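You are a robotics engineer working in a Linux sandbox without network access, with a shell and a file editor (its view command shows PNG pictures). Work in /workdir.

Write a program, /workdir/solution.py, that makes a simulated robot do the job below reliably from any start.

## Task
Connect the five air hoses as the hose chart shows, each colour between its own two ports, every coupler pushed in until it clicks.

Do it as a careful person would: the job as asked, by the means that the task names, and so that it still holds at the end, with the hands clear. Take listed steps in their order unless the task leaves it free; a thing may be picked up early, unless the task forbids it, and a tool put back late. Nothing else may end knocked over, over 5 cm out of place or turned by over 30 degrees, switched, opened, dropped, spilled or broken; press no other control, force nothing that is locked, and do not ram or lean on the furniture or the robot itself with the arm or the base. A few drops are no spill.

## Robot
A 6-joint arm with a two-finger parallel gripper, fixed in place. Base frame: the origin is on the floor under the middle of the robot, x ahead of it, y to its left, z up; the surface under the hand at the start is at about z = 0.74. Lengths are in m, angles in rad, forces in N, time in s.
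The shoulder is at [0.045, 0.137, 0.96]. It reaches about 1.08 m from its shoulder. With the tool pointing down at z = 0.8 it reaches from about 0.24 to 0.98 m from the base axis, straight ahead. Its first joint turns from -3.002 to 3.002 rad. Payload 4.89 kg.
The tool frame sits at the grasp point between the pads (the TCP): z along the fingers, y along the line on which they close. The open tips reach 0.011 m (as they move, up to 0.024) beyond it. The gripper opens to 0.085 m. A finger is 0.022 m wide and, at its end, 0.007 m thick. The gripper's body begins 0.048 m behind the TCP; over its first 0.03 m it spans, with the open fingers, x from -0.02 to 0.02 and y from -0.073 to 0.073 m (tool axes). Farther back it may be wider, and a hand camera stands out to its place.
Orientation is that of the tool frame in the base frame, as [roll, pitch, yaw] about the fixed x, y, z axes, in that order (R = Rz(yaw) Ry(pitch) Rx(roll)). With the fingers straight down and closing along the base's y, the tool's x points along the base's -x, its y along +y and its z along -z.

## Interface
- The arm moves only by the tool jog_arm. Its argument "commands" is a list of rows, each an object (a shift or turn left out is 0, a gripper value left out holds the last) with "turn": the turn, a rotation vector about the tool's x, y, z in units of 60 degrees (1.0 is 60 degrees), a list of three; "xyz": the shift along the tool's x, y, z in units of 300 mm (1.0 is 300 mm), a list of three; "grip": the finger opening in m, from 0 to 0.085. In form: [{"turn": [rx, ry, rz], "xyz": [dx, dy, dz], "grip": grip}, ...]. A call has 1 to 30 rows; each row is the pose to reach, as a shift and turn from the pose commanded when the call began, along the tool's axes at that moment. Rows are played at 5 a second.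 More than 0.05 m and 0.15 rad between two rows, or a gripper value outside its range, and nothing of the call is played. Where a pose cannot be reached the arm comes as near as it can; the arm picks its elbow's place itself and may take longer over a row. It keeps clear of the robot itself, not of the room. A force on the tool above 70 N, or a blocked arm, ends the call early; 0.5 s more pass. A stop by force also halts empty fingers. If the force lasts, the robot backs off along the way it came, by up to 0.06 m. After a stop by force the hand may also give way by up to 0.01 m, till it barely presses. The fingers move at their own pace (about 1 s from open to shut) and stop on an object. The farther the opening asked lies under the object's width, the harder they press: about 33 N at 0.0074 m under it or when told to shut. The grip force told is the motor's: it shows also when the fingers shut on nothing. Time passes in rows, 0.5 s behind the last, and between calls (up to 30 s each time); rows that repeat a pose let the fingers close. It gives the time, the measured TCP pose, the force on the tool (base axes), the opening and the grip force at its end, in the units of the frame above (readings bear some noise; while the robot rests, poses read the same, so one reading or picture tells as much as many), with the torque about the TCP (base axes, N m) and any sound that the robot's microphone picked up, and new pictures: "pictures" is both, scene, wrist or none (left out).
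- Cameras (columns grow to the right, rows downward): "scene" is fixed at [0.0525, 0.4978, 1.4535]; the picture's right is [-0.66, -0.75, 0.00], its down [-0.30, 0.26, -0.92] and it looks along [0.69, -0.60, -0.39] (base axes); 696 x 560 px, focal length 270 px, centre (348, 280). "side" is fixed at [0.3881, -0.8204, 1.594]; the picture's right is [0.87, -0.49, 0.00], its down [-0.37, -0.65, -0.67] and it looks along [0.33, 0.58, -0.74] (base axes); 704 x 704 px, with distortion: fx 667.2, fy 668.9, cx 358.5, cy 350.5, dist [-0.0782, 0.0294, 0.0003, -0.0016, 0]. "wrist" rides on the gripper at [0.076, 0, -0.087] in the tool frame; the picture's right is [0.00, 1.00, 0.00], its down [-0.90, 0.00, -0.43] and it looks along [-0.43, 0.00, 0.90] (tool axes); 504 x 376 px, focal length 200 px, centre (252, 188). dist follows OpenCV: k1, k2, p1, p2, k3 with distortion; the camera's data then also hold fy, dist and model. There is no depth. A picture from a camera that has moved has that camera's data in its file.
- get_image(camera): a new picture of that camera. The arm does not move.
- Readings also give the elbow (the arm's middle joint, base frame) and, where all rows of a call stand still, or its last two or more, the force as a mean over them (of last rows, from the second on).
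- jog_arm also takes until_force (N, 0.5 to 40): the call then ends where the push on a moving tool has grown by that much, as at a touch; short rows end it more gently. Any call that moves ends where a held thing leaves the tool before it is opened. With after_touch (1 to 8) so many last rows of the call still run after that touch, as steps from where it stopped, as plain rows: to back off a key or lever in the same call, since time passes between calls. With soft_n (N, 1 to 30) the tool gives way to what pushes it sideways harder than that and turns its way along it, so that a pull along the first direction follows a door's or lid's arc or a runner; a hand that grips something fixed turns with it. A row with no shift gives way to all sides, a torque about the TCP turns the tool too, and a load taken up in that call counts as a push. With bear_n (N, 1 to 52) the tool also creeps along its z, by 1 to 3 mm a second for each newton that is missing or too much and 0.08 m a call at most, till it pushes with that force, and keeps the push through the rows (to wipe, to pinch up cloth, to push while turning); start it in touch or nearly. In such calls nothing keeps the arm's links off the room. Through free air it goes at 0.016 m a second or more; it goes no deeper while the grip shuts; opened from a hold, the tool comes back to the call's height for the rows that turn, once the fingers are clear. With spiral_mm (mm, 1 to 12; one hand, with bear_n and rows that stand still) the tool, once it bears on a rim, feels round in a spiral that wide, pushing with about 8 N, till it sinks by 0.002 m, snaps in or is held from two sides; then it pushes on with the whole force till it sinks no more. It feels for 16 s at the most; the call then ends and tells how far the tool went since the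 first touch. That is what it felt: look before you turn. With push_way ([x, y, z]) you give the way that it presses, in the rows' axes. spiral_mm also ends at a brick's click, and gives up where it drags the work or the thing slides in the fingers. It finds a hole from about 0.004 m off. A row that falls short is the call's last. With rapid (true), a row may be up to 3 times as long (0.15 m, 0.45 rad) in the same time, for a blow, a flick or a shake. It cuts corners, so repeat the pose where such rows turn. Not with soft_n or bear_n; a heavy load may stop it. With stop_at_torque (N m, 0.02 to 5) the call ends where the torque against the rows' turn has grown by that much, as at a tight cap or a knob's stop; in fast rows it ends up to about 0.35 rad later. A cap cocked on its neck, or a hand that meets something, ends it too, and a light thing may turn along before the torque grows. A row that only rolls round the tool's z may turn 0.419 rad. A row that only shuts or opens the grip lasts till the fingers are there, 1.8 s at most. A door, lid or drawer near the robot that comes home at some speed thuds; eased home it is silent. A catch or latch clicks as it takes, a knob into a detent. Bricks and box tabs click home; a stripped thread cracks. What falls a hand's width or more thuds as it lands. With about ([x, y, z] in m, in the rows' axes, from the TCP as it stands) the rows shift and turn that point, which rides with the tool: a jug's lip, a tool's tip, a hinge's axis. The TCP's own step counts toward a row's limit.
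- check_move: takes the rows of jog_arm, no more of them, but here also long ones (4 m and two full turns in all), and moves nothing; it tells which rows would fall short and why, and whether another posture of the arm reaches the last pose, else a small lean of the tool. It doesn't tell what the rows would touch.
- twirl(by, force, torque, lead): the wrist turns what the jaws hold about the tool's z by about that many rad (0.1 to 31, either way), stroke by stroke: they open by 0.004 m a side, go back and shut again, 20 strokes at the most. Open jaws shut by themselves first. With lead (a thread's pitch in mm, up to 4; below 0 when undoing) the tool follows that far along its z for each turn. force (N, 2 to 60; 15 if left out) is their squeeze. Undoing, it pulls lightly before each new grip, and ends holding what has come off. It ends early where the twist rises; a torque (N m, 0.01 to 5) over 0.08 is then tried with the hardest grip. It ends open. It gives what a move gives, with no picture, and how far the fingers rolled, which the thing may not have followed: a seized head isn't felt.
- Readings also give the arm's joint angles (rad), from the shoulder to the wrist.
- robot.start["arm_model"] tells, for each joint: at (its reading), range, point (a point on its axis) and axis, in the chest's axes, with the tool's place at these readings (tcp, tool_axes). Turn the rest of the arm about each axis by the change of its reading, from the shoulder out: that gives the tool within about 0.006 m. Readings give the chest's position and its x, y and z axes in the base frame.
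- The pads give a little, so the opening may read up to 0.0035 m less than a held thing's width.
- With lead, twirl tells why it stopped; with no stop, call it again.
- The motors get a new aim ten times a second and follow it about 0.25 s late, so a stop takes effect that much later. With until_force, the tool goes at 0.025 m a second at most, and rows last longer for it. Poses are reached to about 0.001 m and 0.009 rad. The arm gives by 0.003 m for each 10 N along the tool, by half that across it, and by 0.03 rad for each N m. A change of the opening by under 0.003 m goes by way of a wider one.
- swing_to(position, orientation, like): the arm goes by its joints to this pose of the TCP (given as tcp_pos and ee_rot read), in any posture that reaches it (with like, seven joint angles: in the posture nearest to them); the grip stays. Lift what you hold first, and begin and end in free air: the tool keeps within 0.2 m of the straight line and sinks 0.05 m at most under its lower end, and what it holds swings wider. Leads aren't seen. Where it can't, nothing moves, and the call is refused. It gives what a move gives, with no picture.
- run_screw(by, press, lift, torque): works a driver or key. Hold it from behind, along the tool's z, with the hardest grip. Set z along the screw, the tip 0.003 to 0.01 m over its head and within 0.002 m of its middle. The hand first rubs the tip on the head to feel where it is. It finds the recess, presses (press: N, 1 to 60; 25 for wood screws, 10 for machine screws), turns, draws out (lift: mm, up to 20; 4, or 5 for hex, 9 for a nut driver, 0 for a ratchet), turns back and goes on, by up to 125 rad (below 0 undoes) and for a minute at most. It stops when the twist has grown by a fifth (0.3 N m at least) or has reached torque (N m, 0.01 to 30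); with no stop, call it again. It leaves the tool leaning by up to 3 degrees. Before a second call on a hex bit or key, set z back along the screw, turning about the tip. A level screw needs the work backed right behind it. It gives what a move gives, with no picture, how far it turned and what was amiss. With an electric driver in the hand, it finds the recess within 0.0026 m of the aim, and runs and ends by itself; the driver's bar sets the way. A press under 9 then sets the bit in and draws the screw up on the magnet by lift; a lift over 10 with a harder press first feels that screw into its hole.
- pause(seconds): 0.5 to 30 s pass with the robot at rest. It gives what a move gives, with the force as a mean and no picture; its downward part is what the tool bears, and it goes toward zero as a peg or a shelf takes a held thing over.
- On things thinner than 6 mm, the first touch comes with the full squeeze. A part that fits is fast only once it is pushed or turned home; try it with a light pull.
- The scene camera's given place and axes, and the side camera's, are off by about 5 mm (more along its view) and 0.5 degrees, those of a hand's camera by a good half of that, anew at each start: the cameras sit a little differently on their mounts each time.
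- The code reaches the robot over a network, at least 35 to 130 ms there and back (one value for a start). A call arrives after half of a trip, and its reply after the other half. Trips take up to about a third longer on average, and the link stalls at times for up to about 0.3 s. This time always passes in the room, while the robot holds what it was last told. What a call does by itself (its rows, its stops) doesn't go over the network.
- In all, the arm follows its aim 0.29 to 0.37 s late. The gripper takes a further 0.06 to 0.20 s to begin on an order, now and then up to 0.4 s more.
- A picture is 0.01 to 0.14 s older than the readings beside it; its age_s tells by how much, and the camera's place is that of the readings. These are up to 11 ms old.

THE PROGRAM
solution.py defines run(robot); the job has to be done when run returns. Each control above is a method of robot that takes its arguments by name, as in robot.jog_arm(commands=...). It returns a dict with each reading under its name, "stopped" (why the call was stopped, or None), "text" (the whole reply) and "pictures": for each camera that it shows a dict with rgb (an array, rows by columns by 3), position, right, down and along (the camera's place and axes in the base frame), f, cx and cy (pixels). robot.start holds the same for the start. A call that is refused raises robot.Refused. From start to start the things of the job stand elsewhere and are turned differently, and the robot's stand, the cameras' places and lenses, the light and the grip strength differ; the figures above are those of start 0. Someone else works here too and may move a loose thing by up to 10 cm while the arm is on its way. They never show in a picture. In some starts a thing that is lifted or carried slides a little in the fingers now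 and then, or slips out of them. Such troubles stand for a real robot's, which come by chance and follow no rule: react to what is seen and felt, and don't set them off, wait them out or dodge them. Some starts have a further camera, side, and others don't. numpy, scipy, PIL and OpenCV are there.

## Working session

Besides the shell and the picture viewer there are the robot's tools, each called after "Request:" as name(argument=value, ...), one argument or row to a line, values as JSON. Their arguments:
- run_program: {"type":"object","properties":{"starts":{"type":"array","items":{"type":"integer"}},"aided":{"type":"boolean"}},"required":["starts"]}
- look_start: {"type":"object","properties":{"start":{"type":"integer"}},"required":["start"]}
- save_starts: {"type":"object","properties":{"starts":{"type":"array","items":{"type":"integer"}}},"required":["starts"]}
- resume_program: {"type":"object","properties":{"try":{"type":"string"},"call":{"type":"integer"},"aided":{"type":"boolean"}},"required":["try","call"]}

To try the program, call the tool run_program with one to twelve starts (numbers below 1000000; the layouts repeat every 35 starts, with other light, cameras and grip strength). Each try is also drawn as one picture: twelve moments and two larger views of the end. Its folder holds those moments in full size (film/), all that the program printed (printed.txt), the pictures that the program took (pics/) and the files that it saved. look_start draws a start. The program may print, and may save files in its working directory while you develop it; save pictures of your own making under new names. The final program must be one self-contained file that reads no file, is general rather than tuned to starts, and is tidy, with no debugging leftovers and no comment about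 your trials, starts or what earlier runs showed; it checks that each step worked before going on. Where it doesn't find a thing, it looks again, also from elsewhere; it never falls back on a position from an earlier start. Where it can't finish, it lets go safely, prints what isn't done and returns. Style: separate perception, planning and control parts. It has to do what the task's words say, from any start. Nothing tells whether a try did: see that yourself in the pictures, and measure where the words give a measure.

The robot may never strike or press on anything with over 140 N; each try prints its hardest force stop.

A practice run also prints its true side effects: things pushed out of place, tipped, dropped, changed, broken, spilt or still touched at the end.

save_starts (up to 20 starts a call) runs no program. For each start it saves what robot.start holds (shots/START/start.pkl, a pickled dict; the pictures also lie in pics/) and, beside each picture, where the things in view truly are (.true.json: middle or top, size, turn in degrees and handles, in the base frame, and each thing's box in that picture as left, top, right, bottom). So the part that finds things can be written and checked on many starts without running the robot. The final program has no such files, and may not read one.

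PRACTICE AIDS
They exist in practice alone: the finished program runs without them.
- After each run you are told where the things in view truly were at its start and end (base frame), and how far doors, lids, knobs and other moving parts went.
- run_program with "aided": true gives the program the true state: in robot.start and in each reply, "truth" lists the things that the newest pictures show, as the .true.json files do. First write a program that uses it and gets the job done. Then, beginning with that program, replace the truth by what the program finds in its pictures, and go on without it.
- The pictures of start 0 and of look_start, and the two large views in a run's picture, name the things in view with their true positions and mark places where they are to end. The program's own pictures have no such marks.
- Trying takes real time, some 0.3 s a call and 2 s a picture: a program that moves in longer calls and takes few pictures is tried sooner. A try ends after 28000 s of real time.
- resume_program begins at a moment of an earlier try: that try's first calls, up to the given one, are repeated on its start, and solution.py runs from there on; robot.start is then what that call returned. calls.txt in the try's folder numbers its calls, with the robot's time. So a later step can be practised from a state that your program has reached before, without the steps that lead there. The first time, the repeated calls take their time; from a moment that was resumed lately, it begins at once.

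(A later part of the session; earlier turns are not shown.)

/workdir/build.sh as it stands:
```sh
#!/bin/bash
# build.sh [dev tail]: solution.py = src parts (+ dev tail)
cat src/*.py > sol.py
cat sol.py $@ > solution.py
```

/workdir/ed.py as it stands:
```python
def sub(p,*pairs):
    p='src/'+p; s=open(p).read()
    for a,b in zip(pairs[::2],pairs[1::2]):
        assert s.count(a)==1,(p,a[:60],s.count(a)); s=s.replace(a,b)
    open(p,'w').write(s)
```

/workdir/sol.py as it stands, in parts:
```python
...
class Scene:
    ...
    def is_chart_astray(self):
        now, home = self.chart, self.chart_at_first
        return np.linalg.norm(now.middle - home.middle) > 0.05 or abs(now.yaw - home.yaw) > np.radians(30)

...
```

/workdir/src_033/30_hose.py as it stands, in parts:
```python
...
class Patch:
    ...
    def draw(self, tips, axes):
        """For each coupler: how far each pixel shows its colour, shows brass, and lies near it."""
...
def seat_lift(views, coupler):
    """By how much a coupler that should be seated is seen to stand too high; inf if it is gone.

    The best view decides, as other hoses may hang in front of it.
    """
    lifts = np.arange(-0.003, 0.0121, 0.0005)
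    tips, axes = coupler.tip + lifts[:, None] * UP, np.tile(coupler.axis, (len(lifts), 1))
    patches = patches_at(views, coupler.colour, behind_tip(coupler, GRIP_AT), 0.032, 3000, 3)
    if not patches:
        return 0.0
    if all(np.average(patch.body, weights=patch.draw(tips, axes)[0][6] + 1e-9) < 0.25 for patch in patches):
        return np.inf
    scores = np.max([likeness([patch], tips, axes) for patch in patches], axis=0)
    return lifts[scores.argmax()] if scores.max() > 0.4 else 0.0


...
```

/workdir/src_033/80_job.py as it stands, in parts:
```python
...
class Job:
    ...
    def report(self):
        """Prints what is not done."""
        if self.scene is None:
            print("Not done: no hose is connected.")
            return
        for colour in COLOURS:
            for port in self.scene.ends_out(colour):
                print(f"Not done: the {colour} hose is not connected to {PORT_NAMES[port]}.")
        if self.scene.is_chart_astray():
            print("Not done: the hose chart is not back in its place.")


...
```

```bash
cd /workdir; python - <<'E'
from ed import sub
sub('30_hose.py',
'''    lifts = np.arange(-0.003, 0.0121, 0.0005)
''','''    lifts, home = 0.0005 * np.arange(-6, 25), 6
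''',
'patch.draw(tips, axes)[0][6] + 1e-9','patch.draw(tips, axes)[0][home] + 1e-9',
'if scores.max() > 0.4 else 0.0','if scores.max() > max(0.4, scores[home] + 0.1) else 0.0')
sub('80_job.py','if self.scene.is_chart_astray():','if self.scene.chart_handled and self.scene.is_chart_astray():')
E
./build.sh; cat src/10_head.py src/15_hand.py src/20_view.py
```

```text
"""Connect five air hoses to the ports that the hose chart names.

Everything is located with the wrist camera. Hoses that lie behind the row of ports are first towed
out past its end. Then each hose is lifted by one coupler, laid along the front of the row and plugged
in at both ends. A coupler is gripped at a slant, so that the hand can stand it upright and push it
into its port from the front, under the hoses that stand already.

The parts of this file: the things and their measures, perception, planning, control, and the job.
"""
from collections import Counter, namedtuple
from functools import cached_property, lru_cache
from itertools import product
from operator import attrgetter

import cv2
import numpy as np
from scipy import ndimage
from scipy.optimize import least_squares, minimize
from scipy.sparse import csgraph
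from scipy.spatial import cKDTree
from scipy.spatial.transform import Rotation

# ======================================================================================
# The things and their measures (lengths in m)
# ======================================================================================

COLOURS = ("blue", "red", "yellow", "green", "black")
PORT_NAMES = ("KICKER A", "KICKER B", "AIR R", "VALVE P", "VALVE 1", "VALVE 2", "VALVE 3",
              "VALVE 4", "LIFT A", "LIFT B")
HOSE_LENGTH = {"blue": 0.26, "red": 0.37, "yellow": 0.54, "green": 0.32, "black": 0.35}
HOSE_RADIUS = 0.0025
NOMINAL_TABLE = 0.74

# The rig's own frame: u along the row from port KICKER A, v across it to the chart, w up.
PORT_HEIGHT = 0.0564
PORTS = np.array([(u, -0.0009 * (u == 0.220), PORT_HEIGHT) for u in
                  (0.0, 0.110, 0.220, 0.288, 0.324, 0.360, 0.396, 0.432, 0.505, 0.615)])
TABLE_TOP = np.array([(-0.36, 1.01), (-0.255, 0.51), (-0.01, 0.0)])
ROW = np.array([(-0.014, 0.629), (-0.028, 0.015), (0.0, 0.048)])
KNOB_TOP = np.array([0.171, -0.001, 0.072])
RIG_BOXES = 1e-3 * np.array([
    (-14, 124, -28, 15, 0, 48), (-18, 128, -39, 27, 0, 4), (-48, -14, -14, 2, 17, 35),
    (25, 85, -37, -28, 0, 20), (491, 629, -28, 15, 0, 48), (487, 633, -39, 27, 0, 4),
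    (629, 663, -14, 2, 17, 35), (530, 590, -37, -28, 0, 20), (145, 238, -30, 15, 0, 48),
    (155, 187, -17, 15, 48, 73), (154, 188, -42, -30, 8, 42), (271, 449, -32, 15, 0, 48),
    (273, 447, 15, 42, 0, 44), (261, 459, -34, 42, 0, 15),
] + [(u - 7, u + 7, -7, 7, 48, 56) for u in 1e3 * PORTS[:, 0]]).reshape(-1, 3, 2)

# A coupler, measured back from the tip of its nipple.
NIPPLE_END, BODY_FLAT_END, BODY_END, NUT_END = 0.011, 0.0355, 0.039, 0.0445
NIPPLE_RADIUS, BODY_RADIUS, NUT_RADIUS = 0.0033, 0.0075, 0.0043
GRIP_AT = 0.025
SEATED_DEPTH = 0.011

UP = np.array([0.0, 0.0, 1.0])
FINGERS_DOWN = np.diag([-1.0, 1.0, -1.0])

Pose = namedtuple("Pose", "p R")
Coupler = namedtuple("Coupler", "colour tip axis score")


def unit(v):
    return v / (np.linalg.norm(v, axis=-1, keepdims=True) + 1e-12)


def turn(vector):
    return Rotation.from_rotvec(vector).as_matrix()


def turn_vector(matrix):
    return Rotation.from_matrix(matrix).as_rotvec()


def across(axis, hint=UP):
    """The unit vector at right angles to the axis that is nearest to the hint."""
    side = hint - axis * (axis @ hint)
    return unit(side if np.linalg.norm(side) > 1e-3 else np.cross(axis, [0.0, 1.0, 0.1]))


def behind_tip(coupler, distance):
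    return coupler.tip - np.multiply.outer(distance, coupler.axis)


def apart(one, other):
    return np.linalg.norm(behind_tip(one, GRIP_AT) - behind_tip(other, GRIP_AT))


def in_tool(pose, coupler):
    return coupler._replace(tip=pose.R.T @ (coupler.tip - pose.p), axis=pose.R.T @ coupler.axis)


def in_base(pose, held):
    return held._replace(tip=pose.p + pose.R @ held.tip, axis=pose.R @ held.axis)


def between_pads(held):
    """A held coupler as the flat pads align it."""
    return held._replace(tip=held.tip * [1, 0, 1], axis=unit(held.axis * [1, 0, 1]))


def moved(pose, way):
    return Pose(pose.p + way, pose.R)


def box_distance(points, boxes):
    """Signed distance from points to the nearest of some axis-aligned boxes."""
    nearest = np.full(points.shape[:-1], np.inf)
    for box in boxes:
        gap = np.maximum(box[:, 0] - points, points - box[:, 1])
        outside = np.linalg.norm(np.maximum(gap, 0), axis=-1)
        nearest = np.minimum(nearest, outside + np.minimum(gap.max(axis=-1), 0))
    return nearest


class Rig:
    """Where the row of cylinders and valves stands."""

    def __init__(self, origin, yaw):
        self.origin, self.yaw = np.array(origin, float), yaw
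        self.axes = turn(UP * yaw)
        self.along, self.back = self.axes[:, 0], self.axes[:, 1]
        self.table = self.origin[2]
        self.ports = self.to_base(PORTS)

    def to_base(self, points):
        return self.origin + np.asarray(points) @ self.axes.T

    def to_rig(self, points):
        return (points - self.origin) @ self.axes

    def distance(self, points):
        local = self.to_rig(points)
        distance = box_distance(local, [np.c_[RIG_BOXES[..., 0].min(axis=0), RIG_BOXES[..., 1].max(axis=0)]])
        near = distance < 0.06
        distance[near] = box_distance(local[near], RIG_BOXES)
        return distance

    def first_hit(self, eye, rays, boxes=RIG_BOXES):
        """How many of its lengths each ray runs before it meets the rig."""
        start, rays = self.to_rig(eye), (rays @ self.axes + 1e-9).astype(np.float32)
        nearest = np.full(rays.shape[:-1], np.inf, np.float32)
        for box in boxes:
            a, b = (box[:, 0] - start).astype(np.float32) / rays, (box[:, 1] - start).astype(np.float32) / rays
            enter, leave = np.minimum(a, b).max(axis=-1), np.maximum(a, b).min(axis=-1)
            nearest = np.where((enter < leave) & (enter > 0), np.minimum(nearest, enter), nearest)
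        return nearest


def finger_lean(opening):
    return np.arcsin((opening / 2 - 0.0057) / 0.0575)


def finger_reach(opening):
    return 0.0575 * np.cos(finger_lean(opening)) - 0.0333


@lru_cache(None)
def hand_balls(opening):
    """The gripper and its camera as balls (x, y, z, radius) in the tool frame."""
    half, tip, fold = opening / 2, finger_reach(opening), 0.7 - finger_lean(opening)
    knuckle, heel = (half + 0.0075, tip - 0.0445), (half + 0.0275, tip - 0.049)
    elbow = (0.0326 + 0.0317 * np.cos(fold - 0.117), -0.0835 + 0.0317 * np.sin(fold - 0.117))
    finger = [(x, y, tip - z, 0) for x in (-0.011, -0.004, 0.004, 0.011) for y in (half, half + 0.0077)
              for z in (0, 0.005, 0.011, 0.018, 0.027, 0.037)]
    for start, end, width in (((half + 0.007, tip - 0.024), heel, 0.005), (heel, elbow, 0.0075),
                              (knuckle, (0.0132, -0.0775), 0.0135), (elbow, (0.0306, -0.0835), 0.006)):
        finger += [(x, y, z, 0.006) for y, z in np.linspace(start, end, 6) for x in (-width, width)]
    body = [(x, y, -0.078, 0.02) for x in (-0.012, 0.012) for y in (-0.018, 0, 0.018)]
    body += [(0, 0, -z, 0.04) for z in (0.11, 0.14, 0.17, 0.2)]
    body += [(0.081, 0, -0.098, 0.018), (0.062, 0, -0.108, 0.008), (0.047, 0, -0.117, 0.008),
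             (-0.043, 0, -0.09, 0.02), (-0.043, 0, -0.112, 0.02)]
    return np.concatenate([finger, np.array(finger) * [1, -1, 1, 1], body])


# ======================================================================================
# Perception
# ======================================================================================

def ramp(value, low, high):
    return np.clip((value - low) / (high - low), 0, 1)


def sample(image, pixels, outside=0.0):
    """Bilinear look-up of an image at pixel positions of any shape."""
    flat = pixels.reshape(-1, 2).astype(np.float32)
    padded = np.resize(flat, (len(flat) // 1024 + 1, 1024, 2))
    values = cv2.remap(image, padded, None, cv2.INTER_LINEAR, borderValue=(outside,) * 4)
    values = values.reshape((-1,) + image.shape[2:])[:len(flat)]
    return values.reshape(pixels.shape[:-1] + image.shape[2:])


class Mount:
    """How the wrist camera truly sits, against its given place, and the light's colour."""

    def __init__(self):
        self.shift, self.twist, self.white = np.zeros(3), np.eye(3), None


class View:
    """One picture of the wrist camera."""

    def __init__(self, picture, tool, opening, mount):
        self.rgb, self.tool, self.opening, self.mount = picture["rgb"], tool, opening, mount
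        self.given = Pose(np.array(picture["position"], float),
                          np.array([picture[key] for key in ("right", "down", "along")]).T)
        self.f = picture["f"]
        self.centre = np.array([picture["cx"], picture["cy"]]) - 0.5
        self.cover = self.free = self.known = self.plain = None

    @property
    def camera(self):
        return Pose(self.given.p + self.given.R @ self.mount.shift, self.given.R @ self.mount.twist)

    def depth(self, points):
        eye, axes = self.camera
        return (points - eye) @ axes[:, 2]

    def project(self, points):
        eye, axes = self.camera
        local = (points - eye) @ axes
        pixels = local[..., :2] * (self.f / np.maximum(local[..., 2:], 1e-3)) + self.centre
        return np.clip(pixels, -5000, 5000)

    def rays(self, pixels):
        flat = (np.asarray(pixels, float) - self.centre) / self.f
        return np.concatenate([flat, np.ones_like(flat[..., :1])], axis=-1) @ self.camera.R.T

    def on_level(self, pixels, height):
        rays, eye = self.rays(pixels), self.camera.p
        return eye + rays * ((height - eye[2]) / rays[..., 2:])

    @cached_property
    def maps(self):
        return colour_maps(self.rgb, self.mount.white)

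    def mask(self, rig, chart):
        """Notes where the picture shows the gripper, the room or the bare table, and how far off the solids are."""
        height, width = self.rgb.shape[:2]
        rays = self.rays(np.stack(np.meshgrid(np.arange(0.5, width, 2), np.arange(0.5, height, 2)), axis=-1))
        eye = self.camera.p
        cover = np.minimum(rig.first_hit(eye, rays), chart.first_hit(eye, rays))
        self.cover, table = (np.minimum(run, 9).astype(np.float32).repeat(2, axis=0).repeat(2, axis=1)
                             for run in (cover, rig.first_hit(eye, rays, [TABLE_TOP])))
        self.free = np.ones((height, width), np.float32)
        balls = hand_balls(round(self.opening, 3))
        centres = self.tool.p + balls[:, :3] @ self.tool.R.T
        pixels, depths = np.round(self.project(centres)).astype(np.int32), self.depth(centres)
        for side in (-1, 1):
            cv2.fillConvexPoly(self.free, cv2.convexHull(pixels[(balls[:, 3] == 0) & (side * balls[:, 1] > 0)]), 0)
        for pixel, depth, radius in zip(pixels, depths, balls[:, 3]):
            if radius > 0 and depth > 0.03:
                cv2.circle(self.free, pixel.tolist(), round((radius + 0.004) * self.f / depth), 0, -1)
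        self.free[height * 7 // 8:] = 0
        self.known = self.free * (np.minimum(self.cover, table) < 8)
        self.plain = cv2.erode(self.known * (self.cover > 8), np.ones((3, 3), np.uint8))

    def shows(self, points, pixels):
        """1 where nothing known hides the point at its pixel, else 0."""
        return sample(self.free, pixels) * (self.depth(points) < sample(self.cover, pixels) + 0.003)


def table_colour(view):
    """The colour of the bare table: the commonest of the paler greys."""
    pixels = view.rgb[:view.rgb.shape[0] * 3 // 5].reshape(-1, 3).astype(np.float32)
    level = pixels.mean(axis=1)
    pale = (level > np.percentile(level, 55)) & (level < np.percentile(level, 90))
    return np.median(pixels[pale], axis=0)


def colour_maps(rgb, white):
    """For each colour, how surely (0 to 1) each pixel shows it.

    Brass counts as yellow. Black is judged against the brightness round it, so that shade doesn't count.
    """
    image = rgb.astype(np.float32) / white.astype(np.float32)
    r, g, b = image[..., 0], image[..., 1], image[..., 2]
    level = image.max(axis=2)
    around = cv2.morphologyEx(cv2.blur(level, (5, 5)), cv2.MORPH_CLOSE, np.ones((41, 41), np.uint8))
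    top, shade = level + 0.12, level / np.clip(around, 0.62, 1)
    return {
        "blue": ramp(np.minimum(b - r, 2.6 * (g - r)) / top, 0.2, 0.45) * ramp((b - g) / top, 0.05, 0.15),
        "navy": ramp((b - g) / top, 0.2, 0.35),
        "red": ramp((r - g) / top, 0.2, 0.42) * ramp((g - b) / top, 0.24, 0.14),
        "green": ramp((g - np.maximum(r, b)) / top, 0.08, 0.25),
        "yellow": ramp((g - b) / top, 0.12, 0.3) * ramp((r - g) / top, -0.08, 0.02),
        "black": ramp(shade, 0.58, 0.46) * ramp((level - image.min(axis=2)) / top, 0.28, 0.16),
    }


def find_rig(view):
    """The rig's rough place, from its red knob, blue port rings and cylinder caps, or None."""
    rings = cv2.GaussianBlur(view.maps["blue"], (0, 0), 1.5)
    navy = cv2.GaussianBlur(view.maps["navy"], (0, 0), 1.5)
    caps = np.array([(u + du, v, 0.048) for u in PORTS[[0, 1, 8, 9], 0]
                     for du in (-0.011, 0.011) for v in (-0.024, 0.011)])
    _, _, stats, middles = cv2.connectedComponentsWithStats((view.maps["red"] > 0.5).astype(np.uint8))
    steps = np.arange(-0.016, 0.0161, 0.002)
    shifts = np.array([(dx, dy, 0) for dx in steps for dy in steps])
    best, best_score = None, 0.3
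    for middle in middles[1:][stats[1:, cv2.CC_STAT_AREA] > 30]:
        knob = view.on_level(middle, NOMINAL_TABLE + KNOB_TOP[2] - 0.005)
        knob[2] = NOMINAL_TABLE + KNOB_TOP[2]
        for yaw in np.radians(np.arange(-150, -30, 0.5)):
            axes = turn(UP * yaw)
            origins = (knob - axes @ KNOB_TOP + shifts)[:, None]
            score = (sample(rings, view.project(origins + PORTS @ axes.T)).mean(axis=1)
                     + 0.4 * sample(navy, view.project(origins + caps @ axes.T)).mean(axis=1))
            if score.max() > best_score:
                best, best_score = Rig(origins[score.argmax(), 0], yaw), score.max()
    return best


def find_ring(view, port, reach):
    """The pixel of the middle of the port ring within reach of the expected place, or None."""
    cell, half = 0.0004, 18
    span = np.arange(-half - round(reach / cell), half + round(reach / cell) + 1) * cell
    grid = port + np.stack(np.broadcast_arrays(span[None, :], span[:, None], 0.0), axis=-1)
    pixels = view.project(grid)
    if view.depth(port) > 0.3 or pixels.min() < 0 or np.any(pixels > view.rgb.shape[1::-1]):
        return None
    patch = sample(view.rgb.astype(np.float32) / view.mount.white.astype(np.float32), pixels)
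    blueness = np.minimum(patch[..., 2] - patch[..., 0], 2.2 * (patch[..., 1] - patch[..., 0]))
    blueness /= patch[..., 2] + 0.15
    radius = np.hypot(*np.mgrid[-half:half + 1, -half:half + 1]) * cell
    pattern = ramp(radius, 0.0035, 0.0051).astype(np.float32)
    match = cv2.matchTemplate(blueness, pattern, cv2.TM_CCOEFF_NORMED, mask=(radius < 0.0063).astype(np.uint8))
    match = np.nan_to_num(match, posinf=0, neginf=0)
    row, col = np.unravel_index(match.argmax(), match.shape)
    if match[row, col] < 0.8 or not (0 < row < len(match) - 1 and 0 < col < len(match) - 1):
        return None
    if blueness[row:row + 2 * half + 1, col:col + 2 * half + 1][abs(radius - 0.0056) < 0.0006].mean() < 0.2:
        return None
    fine = [0.5 * (a - c) / (a - 2 * b + c)
            for a, b, c in (match[row, col - 1:col + 2], match[row - 1:row + 2, col])]
    return view.project(grid[row + half, col + half] + cell * np.array(fine + [0]))


def calibrate(views, rig, mount):
    """Fits the rig's place and the camera's mount to the rings; None if too few are seen."""
    state = np.r_[rig.origin, rig.yaw, mount.shift, turn_vector(mount.twist)]

    def apply(x):
        mount.shift, mount.twist = x[4:7], turn(x[7:10])
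        return Rig(x[:3], x[3])

    def misfit(x):
        ports = apply(x).ports
        errors = [view.project(ports[port]) - pixel for view, port, pixel in seen]
        return np.r_[np.ravel(errors), x[4:7] / 0.03, x[7:10] / 0.05]

    for reach in (0.012, 0.005, 0.002):
        seen = [(view, i, find_ring(view, port, reach)) for view in views for i, port in enumerate(rig.ports)]
        seen = [entry for entry in seen if entry[2] is not None]
        if len(seen) < 10 or len({id(entry[0]) for entry in seen}) < 3:
            return None
        for scale in (2.0, 0.3):
            fit = least_squares(misfit, state, loss="cauchy", f_scale=scale, x_scale=1e-3)
            state = fit.x
        rig = apply(state)
    return rig if np.median(np.abs(fit.fun)) < 0.4 else None
```

```bash
cd /workdir; cat src/25_chart.py src/28_trace.py
```

```text
class Chart:
    """The leaning board. Its own coordinates: x from the middle, y up from the foot."""

    LEAN, HALF_WIDTH, LENGTH = np.radians(30), 0.21, 0.305
    LEGEND = 1e-3 * np.array([(-172.3, y) for y in (91.0, 72.5, 54.3, 36.0, 18.0)])
    WIRES = 1e-3 * np.array([(x, 189.0) for x in (-183, -124.2, -73.6, -25, 2, 29.2, 56.5, 83.8, 126.4, 183)])

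    def __init__(self, foot, yaw):
        self.foot, self.yaw = foot, yaw
        self.right, self.back, _ = turn(UP * yaw).T
        self.slope = self.back * np.sin(self.LEAN) + UP * np.cos(self.LEAN)
        self.middle = foot + 0.097 * self.back

    def to_base(self, places):
        return self.foot + places[..., :1] * self.right + places[..., 1:] * self.slope

    def corner(self, side):
        return self.foot + side * self.HALF_WIDTH * self.right

    def distance(self, points):
        """About the distance to the board and its stand."""
        offset = points - self.foot
        front = offset @ np.cross(self.right, self.slope)
        gaps = np.stack([np.abs(offset @ self.right) - self.HALF_WIDTH, front, -offset @ self.back,
                         offset[..., 2] - self.LENGTH * np.cos(self.LEAN), offset @ self.back - 0.2])
        return gaps.max(axis=0)

    def first_hit(self, eye, rays):
        """How many of its lengths each ray runs before it meets the board."""
        normal = np.cross(self.right, self.slope)
        run = (self.foot - eye) @ normal / (rays @ normal + 1e-9)
        offset = eye + rays * run[..., None] - self.foot
        on_board = (np.abs(offset @ self.right) < self.HALF_WIDTH) & (offset[..., 2] > 0)
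        return np.where(on_board & (run > 0) & (offset @ self.slope < self.LENGTH), run, np.inf)


def find_chart(view, table):
    """The board's place, from its legend and the ends of its lines, or None."""
    maps = [cv2.GaussianBlur(view.maps[colour], (0, 0), 1.5) for colour in COLOURS]
    lines = -np.log(cv2.GaussianBlur(view.rgb.min(axis=2).astype(np.float32), (0, 0), 0.8) + 20)
    patch = Chart.LEGEND[:, None] + np.array([(-0.013, 0), (0, 0), (0.013, 0)])
    wires = Chart.WIRES[:, None] + np.array([(0, 0), (-0.012, 0), (0.012, 0)])

    def score(chart):
        pixels = view.project(chart.to_base(patch))
        legend = np.mean([sample(image, row).mean() for image, row in zip(maps, pixels)])
        ink = sample(lines, view.project(chart.to_base(wires)))
        return legend + 2 * np.clip(ink[:, 0] - ink[:, 1:].max(axis=1), -0.1, 0.5).mean()

    _, _, stats, middles = cv2.connectedComponentsWithStats((view.maps["blue"] > 0.5).astype(np.uint8))
    charts = []
    for middle in middles[1:][stats[1:, cv2.CC_STAT_AREA] > 15]:
        for yaw in np.radians(np.arange(-140, -40, 0.7)):
            offset = Chart(UP * 0.002, yaw).to_base(Chart.LEGEND[0])
            charts.append(Chart(view.on_level(middle, table + offset[2]) - offset + UP * 0.002, yaw))
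    if not charts:
        return None
    best = max(charts, key=score)

    def nudged(x):
        return Chart(best.foot + [0.002 * x[0], 0.002 * x[1], 0], best.yaw + 0.01 * x[2])

    fit = minimize(lambda x: -score(nudged(x)), np.zeros(3), method="Nelder-Mead",
                   options={"initial_simplex": np.eye(4, 3), "maxfev": 120})
    return nudged(fit.x) if -fit.fun > 0.9 else None


def read_chart(view, chart):
    """For each colour the two ports that its line joins, or None if that isn't clear."""
    def hue(ink):
        return ink / (np.abs(ink).mean(axis=1, keepdims=True) + 1e-6) - 1

    image = view.rgb.astype(np.float32) + 1
    span = np.stack(np.meshgrid(np.linspace(-0.01, 0.01, 21), np.linspace(-0.003, 0.003, 4)), axis=-1)
    strips = sample(image, view.project(chart.to_base(Chart.WIRES[:, None, None] + span)), 1.0).mean(axis=1)
    paper = strips[:, [0, 1, 2, -3, -2, -1]].mean(axis=1)
    lines = hue((1 - strips[:, 5:-5] / paper[:, None]).sum(axis=1))
    legend = hue(1 - sample(image, view.project(chart.to_base(Chart.LEGEND))) / np.median(paper, axis=0))
    likeness = unit(lines) @ unit(legend).T
    black = np.argsort(np.linalg.norm(lines, axis=1))[:2]
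    likeness[:, COLOURS.index("black")] = -1
    likeness[black, COLOURS.index("black")] = 2
    wiring = {colour: tuple(np.flatnonzero(likeness.argmax(axis=1) == i).tolist())
              for i, colour in enumerate(COLOURS)}
    clear = likeness.max(axis=1).min() > 0.8 and all(len(ports) == 2 for ports in wiring.values())
    return wiring if clear else None


# How much of the red, green and blue light each hose takes away.
INKS = unit(np.array([(0.9, 0.58, 0.2), (0.35, 0.9, 0.9), (0.2, 0.38, 0.95), (0.9, 0.5, 0.8), (1.0, 1.0, 1.0)]))
HUES = unit(INKS[:-1] - INKS[:-1].mean(axis=1, keepdims=True))
CELL, LINE_STEP = 0.002, 0.005


def table_ink(views, grid):
    """By the median of the views: the share of the light that things on the table take away; inf if hidden."""
    inks = []
    for view in views:
        image, pixels = view.rgb.astype(np.float32) + 2, view.project(grid)
        bare = cv2.morphologyEx(cv2.blur(image, (3, 3)), cv2.MORPH_CLOSE, np.ones((17, 17), np.uint8))
        inks.append(np.where(sample(view.plain, pixels)[..., None] > 0.9, sample(1 - image / bare, pixels), np.inf))
    inks = np.sort(inks, axis=0)
    count = np.isfinite(inks).sum(axis=0, keepdims=True)
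    middles = [np.take_along_axis(inks, index, axis=0)[0] for index in ((count - 1) // 2, count // 2)]
    return np.where(count[0] > 1, np.mean(middles, axis=0), np.inf)


def lying_hoses(views, rig):
    """For each colour, the points of the table that its hose covers.

    Pieces are joined across hidden stretches as far as it takes to make up the hose's length.
    """
    (u_low, u_high), (v_low, v_high), _ = TABLE_TOP
    u, v = np.meshgrid(np.arange(u_low + 0.015, u_high - 0.015, CELL), np.arange(v_low + 0.015, v_high - 0.1, CELL))
    grid = rig.to_base(np.stack([u, v, np.full_like(u, HOSE_RADIUS)], axis=-1))
    ink, around = table_ink(views, grid), np.ones((3, 3), bool)
    gap = np.minimum(rig.distance(grid), box_distance(rig.to_rig(grid), [ROW]))
    not_bare = ndimage.binary_dilation(ink.max(axis=-1) > 0.15, around) & (gap > 0.003)
    ink[np.isinf(ink)] = 0
    kind, black = (ink @ HUES.T).argmax(axis=-1), (ink @ INKS.T).argmax(axis=-1) == COLOURS.index("black")
    kind[black] = COLOURS.index("black")
    kind[(ink.max(axis=-1) < np.where(black, 0.38, 0.24)) | (gap < np.where(black, 0.01, 0.006))] = -1
    joinings = (1e-4, 25, not_bare), (1e-4, 90, not_bare), (2e-5, 60, not_bare), (1e-4, 60, None)
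    covered = {}
    for i, colour in enumerate(COLOURS):
        core = (kind == i) & ~ndimage.binary_dilation((kind >= 0) & (kind != i), iterations=2)
        pieces = ndimage.label(ndimage.binary_dilation(core, around, 5, kind == i), around)[0]
        area = np.bincount(pieces[core], minlength=pieces.max() + 1) * CELL ** 2
        choices = []
        for least, reach, through in joinings:
            hose = (pieces > 0) & (area[pieces] > least)
            groups = ndimage.label(ndimage.binary_dilation(hose, around, reach, through), around)[0]
            choices.append(grid[hose & (groups == np.bincount(groups[hose], minlength=1).argmax())])
        covered[colour] = min(choices, key=lambda points: max(abs(shortfall(colour, centre_line(points))), 0.025))
    return covered


def centre_line(points):
    """The line from end to end through a hose's points, or None if they are too few."""
    if len(points) < 100:
        return None
    tree = cKDTree(points)
    nodes = np.array([points[near].mean(axis=0) for near in tree.query_ball_point(points[::3], 0.008)])
    gaps = np.linalg.norm(nodes[:, None] - nodes, axis=-1) + 1e-6
    links, end = gaps * np.sqrt(1 + gaps / 0.01), 0
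    for _ in range(2):
        far, before = csgraph.dijkstra(links, indices=end, return_predecessors=True)
        end = far.argmax()
    path = [end]
    while before[path[-1]] >= 0:
        path.append(before[path[-1]])
    run = np.r_[0, np.cumsum(np.linalg.norm(np.diff(nodes[path], axis=0), axis=1))]
    line = np.array([np.interp(np.arange(0, run[-1], LINE_STEP), run, column) for column in nodes[path].T]).T
    return line if len(line) > 16 else None


def shortfall(colour, line):
    """By how much a traced line is shorter than the hose with its couplers."""
    return 1.0 if line is None else HOSE_LENGTH[colour] + 0.082 - LINE_STEP * len(line)


def begins_with_coupler(line, points):
    girth = cKDTree(points).query_ball_point(line, 0.012, return_length=True)
    return girth[4] > 1.15 * np.median(girth)


def end_coupler(colour, line, table):
    """About where the coupler lies at which the line begins."""
    axis = unit(line[1] - line[7])
    tip = line[1] + axis * (0.009 if colour == "yellow" else 0.013)
    return Coupler(colour, np.r_[tip[:2], table + BODY_RADIUS], axis, 1.0)
```

```bash
cd /workdir; ./build.sh; cmp sol.py solution.py && wc solution.py; python -m pyflakes solution.py 2>&1 | head -3; python - <<'E'
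import ast,re,collections
s=open('/workdir/solution.py').read(); t=ast.parse(s)
words=collections.Counter(re.findall(r'[A-Za-z_]\w*',s))
names=set()
for n in ast.walk(t):
    if isinstance(n,(ast.FunctionDef,ast.ClassDef)): names.add(n.name)
    if isinstance(n,ast.Name) and isinstance(n.ctx,ast.Store): names.add(n.id)
    if isinstance(n,ast.Attribute) and isinstance(n.ctx,ast.Store): names.add(n.attr)
    if isinstance(n,(ast.Import,ast.ImportFrom)): names|={a.asname or a.name for a in n.names}
print('once',[n for n in names if words[n]<2])
for f in ast.walk(t):
    if isinstance(f,ast.FunctionDef):
        st={n.id for n in ast.walk(f) if isinstance(n,ast.Name) and isinstance(n.ctx,ast.Store)}|{a.arg for a in f.args.args}
        ld={n.id for n in ast.walk(f) if isinstance(n,ast.Name) and isinstance(n.ctx,ast.Load)}
        if st-ld-{'_','self'}: print(f.name,st-ld)
print('long',[i for i,l in enumerate(s.split('\n'),1) if len(l)>120],'trail',[i for i,l in enumerate(s.split('\n'),1) if l!=l.rstrip()],'blank3',len(re.findall(r'\n\n\n\n',s)))
print([m.start() for m in re.finditer(r'[^\n]\n\n?(def|class) ',s) if '@' not in s[s.rfind('\n',0,m.start()):m.start()+1]])
print(re.findall(r'.*(?:open\(|truth|print\().*',s))
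E
grep -n "#" solution.py | grep -v "# ---\|# ===" | cut -c1-140; cp -r src src_034
```

```text
  2039  12414 105669 solution.py
python3.13: No module named pyflakes
once []
long [] trail [] blank3 0
[7434, 82337]
['            print("Not done: no hose is connected.")', '                print(f"Not done: the {colour} hose is not connected to {PORT_NAMES[port]}.")', '            print("Not done: the hose chart is not back in its place.")', '        print(f"Stopped: {trouble}")']
24:# The things and their measures (lengths in m)
34:# The rig's own frame: u along the row from port KICKER A, v across it to the chart, w up.
49:# A coupler, measured back from the tip of its nipple.
176:# Perception
451:# How much of the red, green and blue light each hose takes away.
571:# The stretches of a coupler and its hose: from, to, radius, whether of brass.
773:# Planning
776:STAND = np.array([(0.133, 0.2, 0.8), (0.133, 0.0, 0.88)])  # upper front corners of the robot's base and column
946:# In the rig's frame: the line in front of the row from which ports are approached, the lane behind
947:# the row, and for hoses fetched from there, where the leading end is put and which way it points.
952:# Eye and target in the rig's frame, and the hand's heading.
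1464:# Control
1563:# The job
```

```bash
cd /workdir; python - <<'E'
s=open('/workdir/solution.py').read()
for i in (7434,82337): print(repr(s[i-80:i+60]))
E
for f in src/*.py; do printf "%s %s | " $f $(tail -c 3 $f | xxd -p); done
```

```text
'=================================================================================\n\ndef ramp(value, low, high):\n    return np.clip((value - l'
'=================================================================================\n\nclass Setback(Exception):\n    """A step did not work; the'
src/10_head.py  | src/15_hand.py  | src/20_view.py  | src/25_chart.py  | src/28_trace.py  | src/30_hose.py  | src/50_kin.py  | src/53_scene.py  | src/55_plan.py  | src/70_arm.py  | src/80_job.py  | bash: xxd: command not found
bash: xxd: command not found
bash: xxd: command not found
bash: xxd: command not found
bash: xxd: command not found
bash: xxd: command not found
bash: xxd: command not found
bash: xxd: command not found
bash: xxd: command not found
bash: xxd: command not found
bash: xxd: command not found
```

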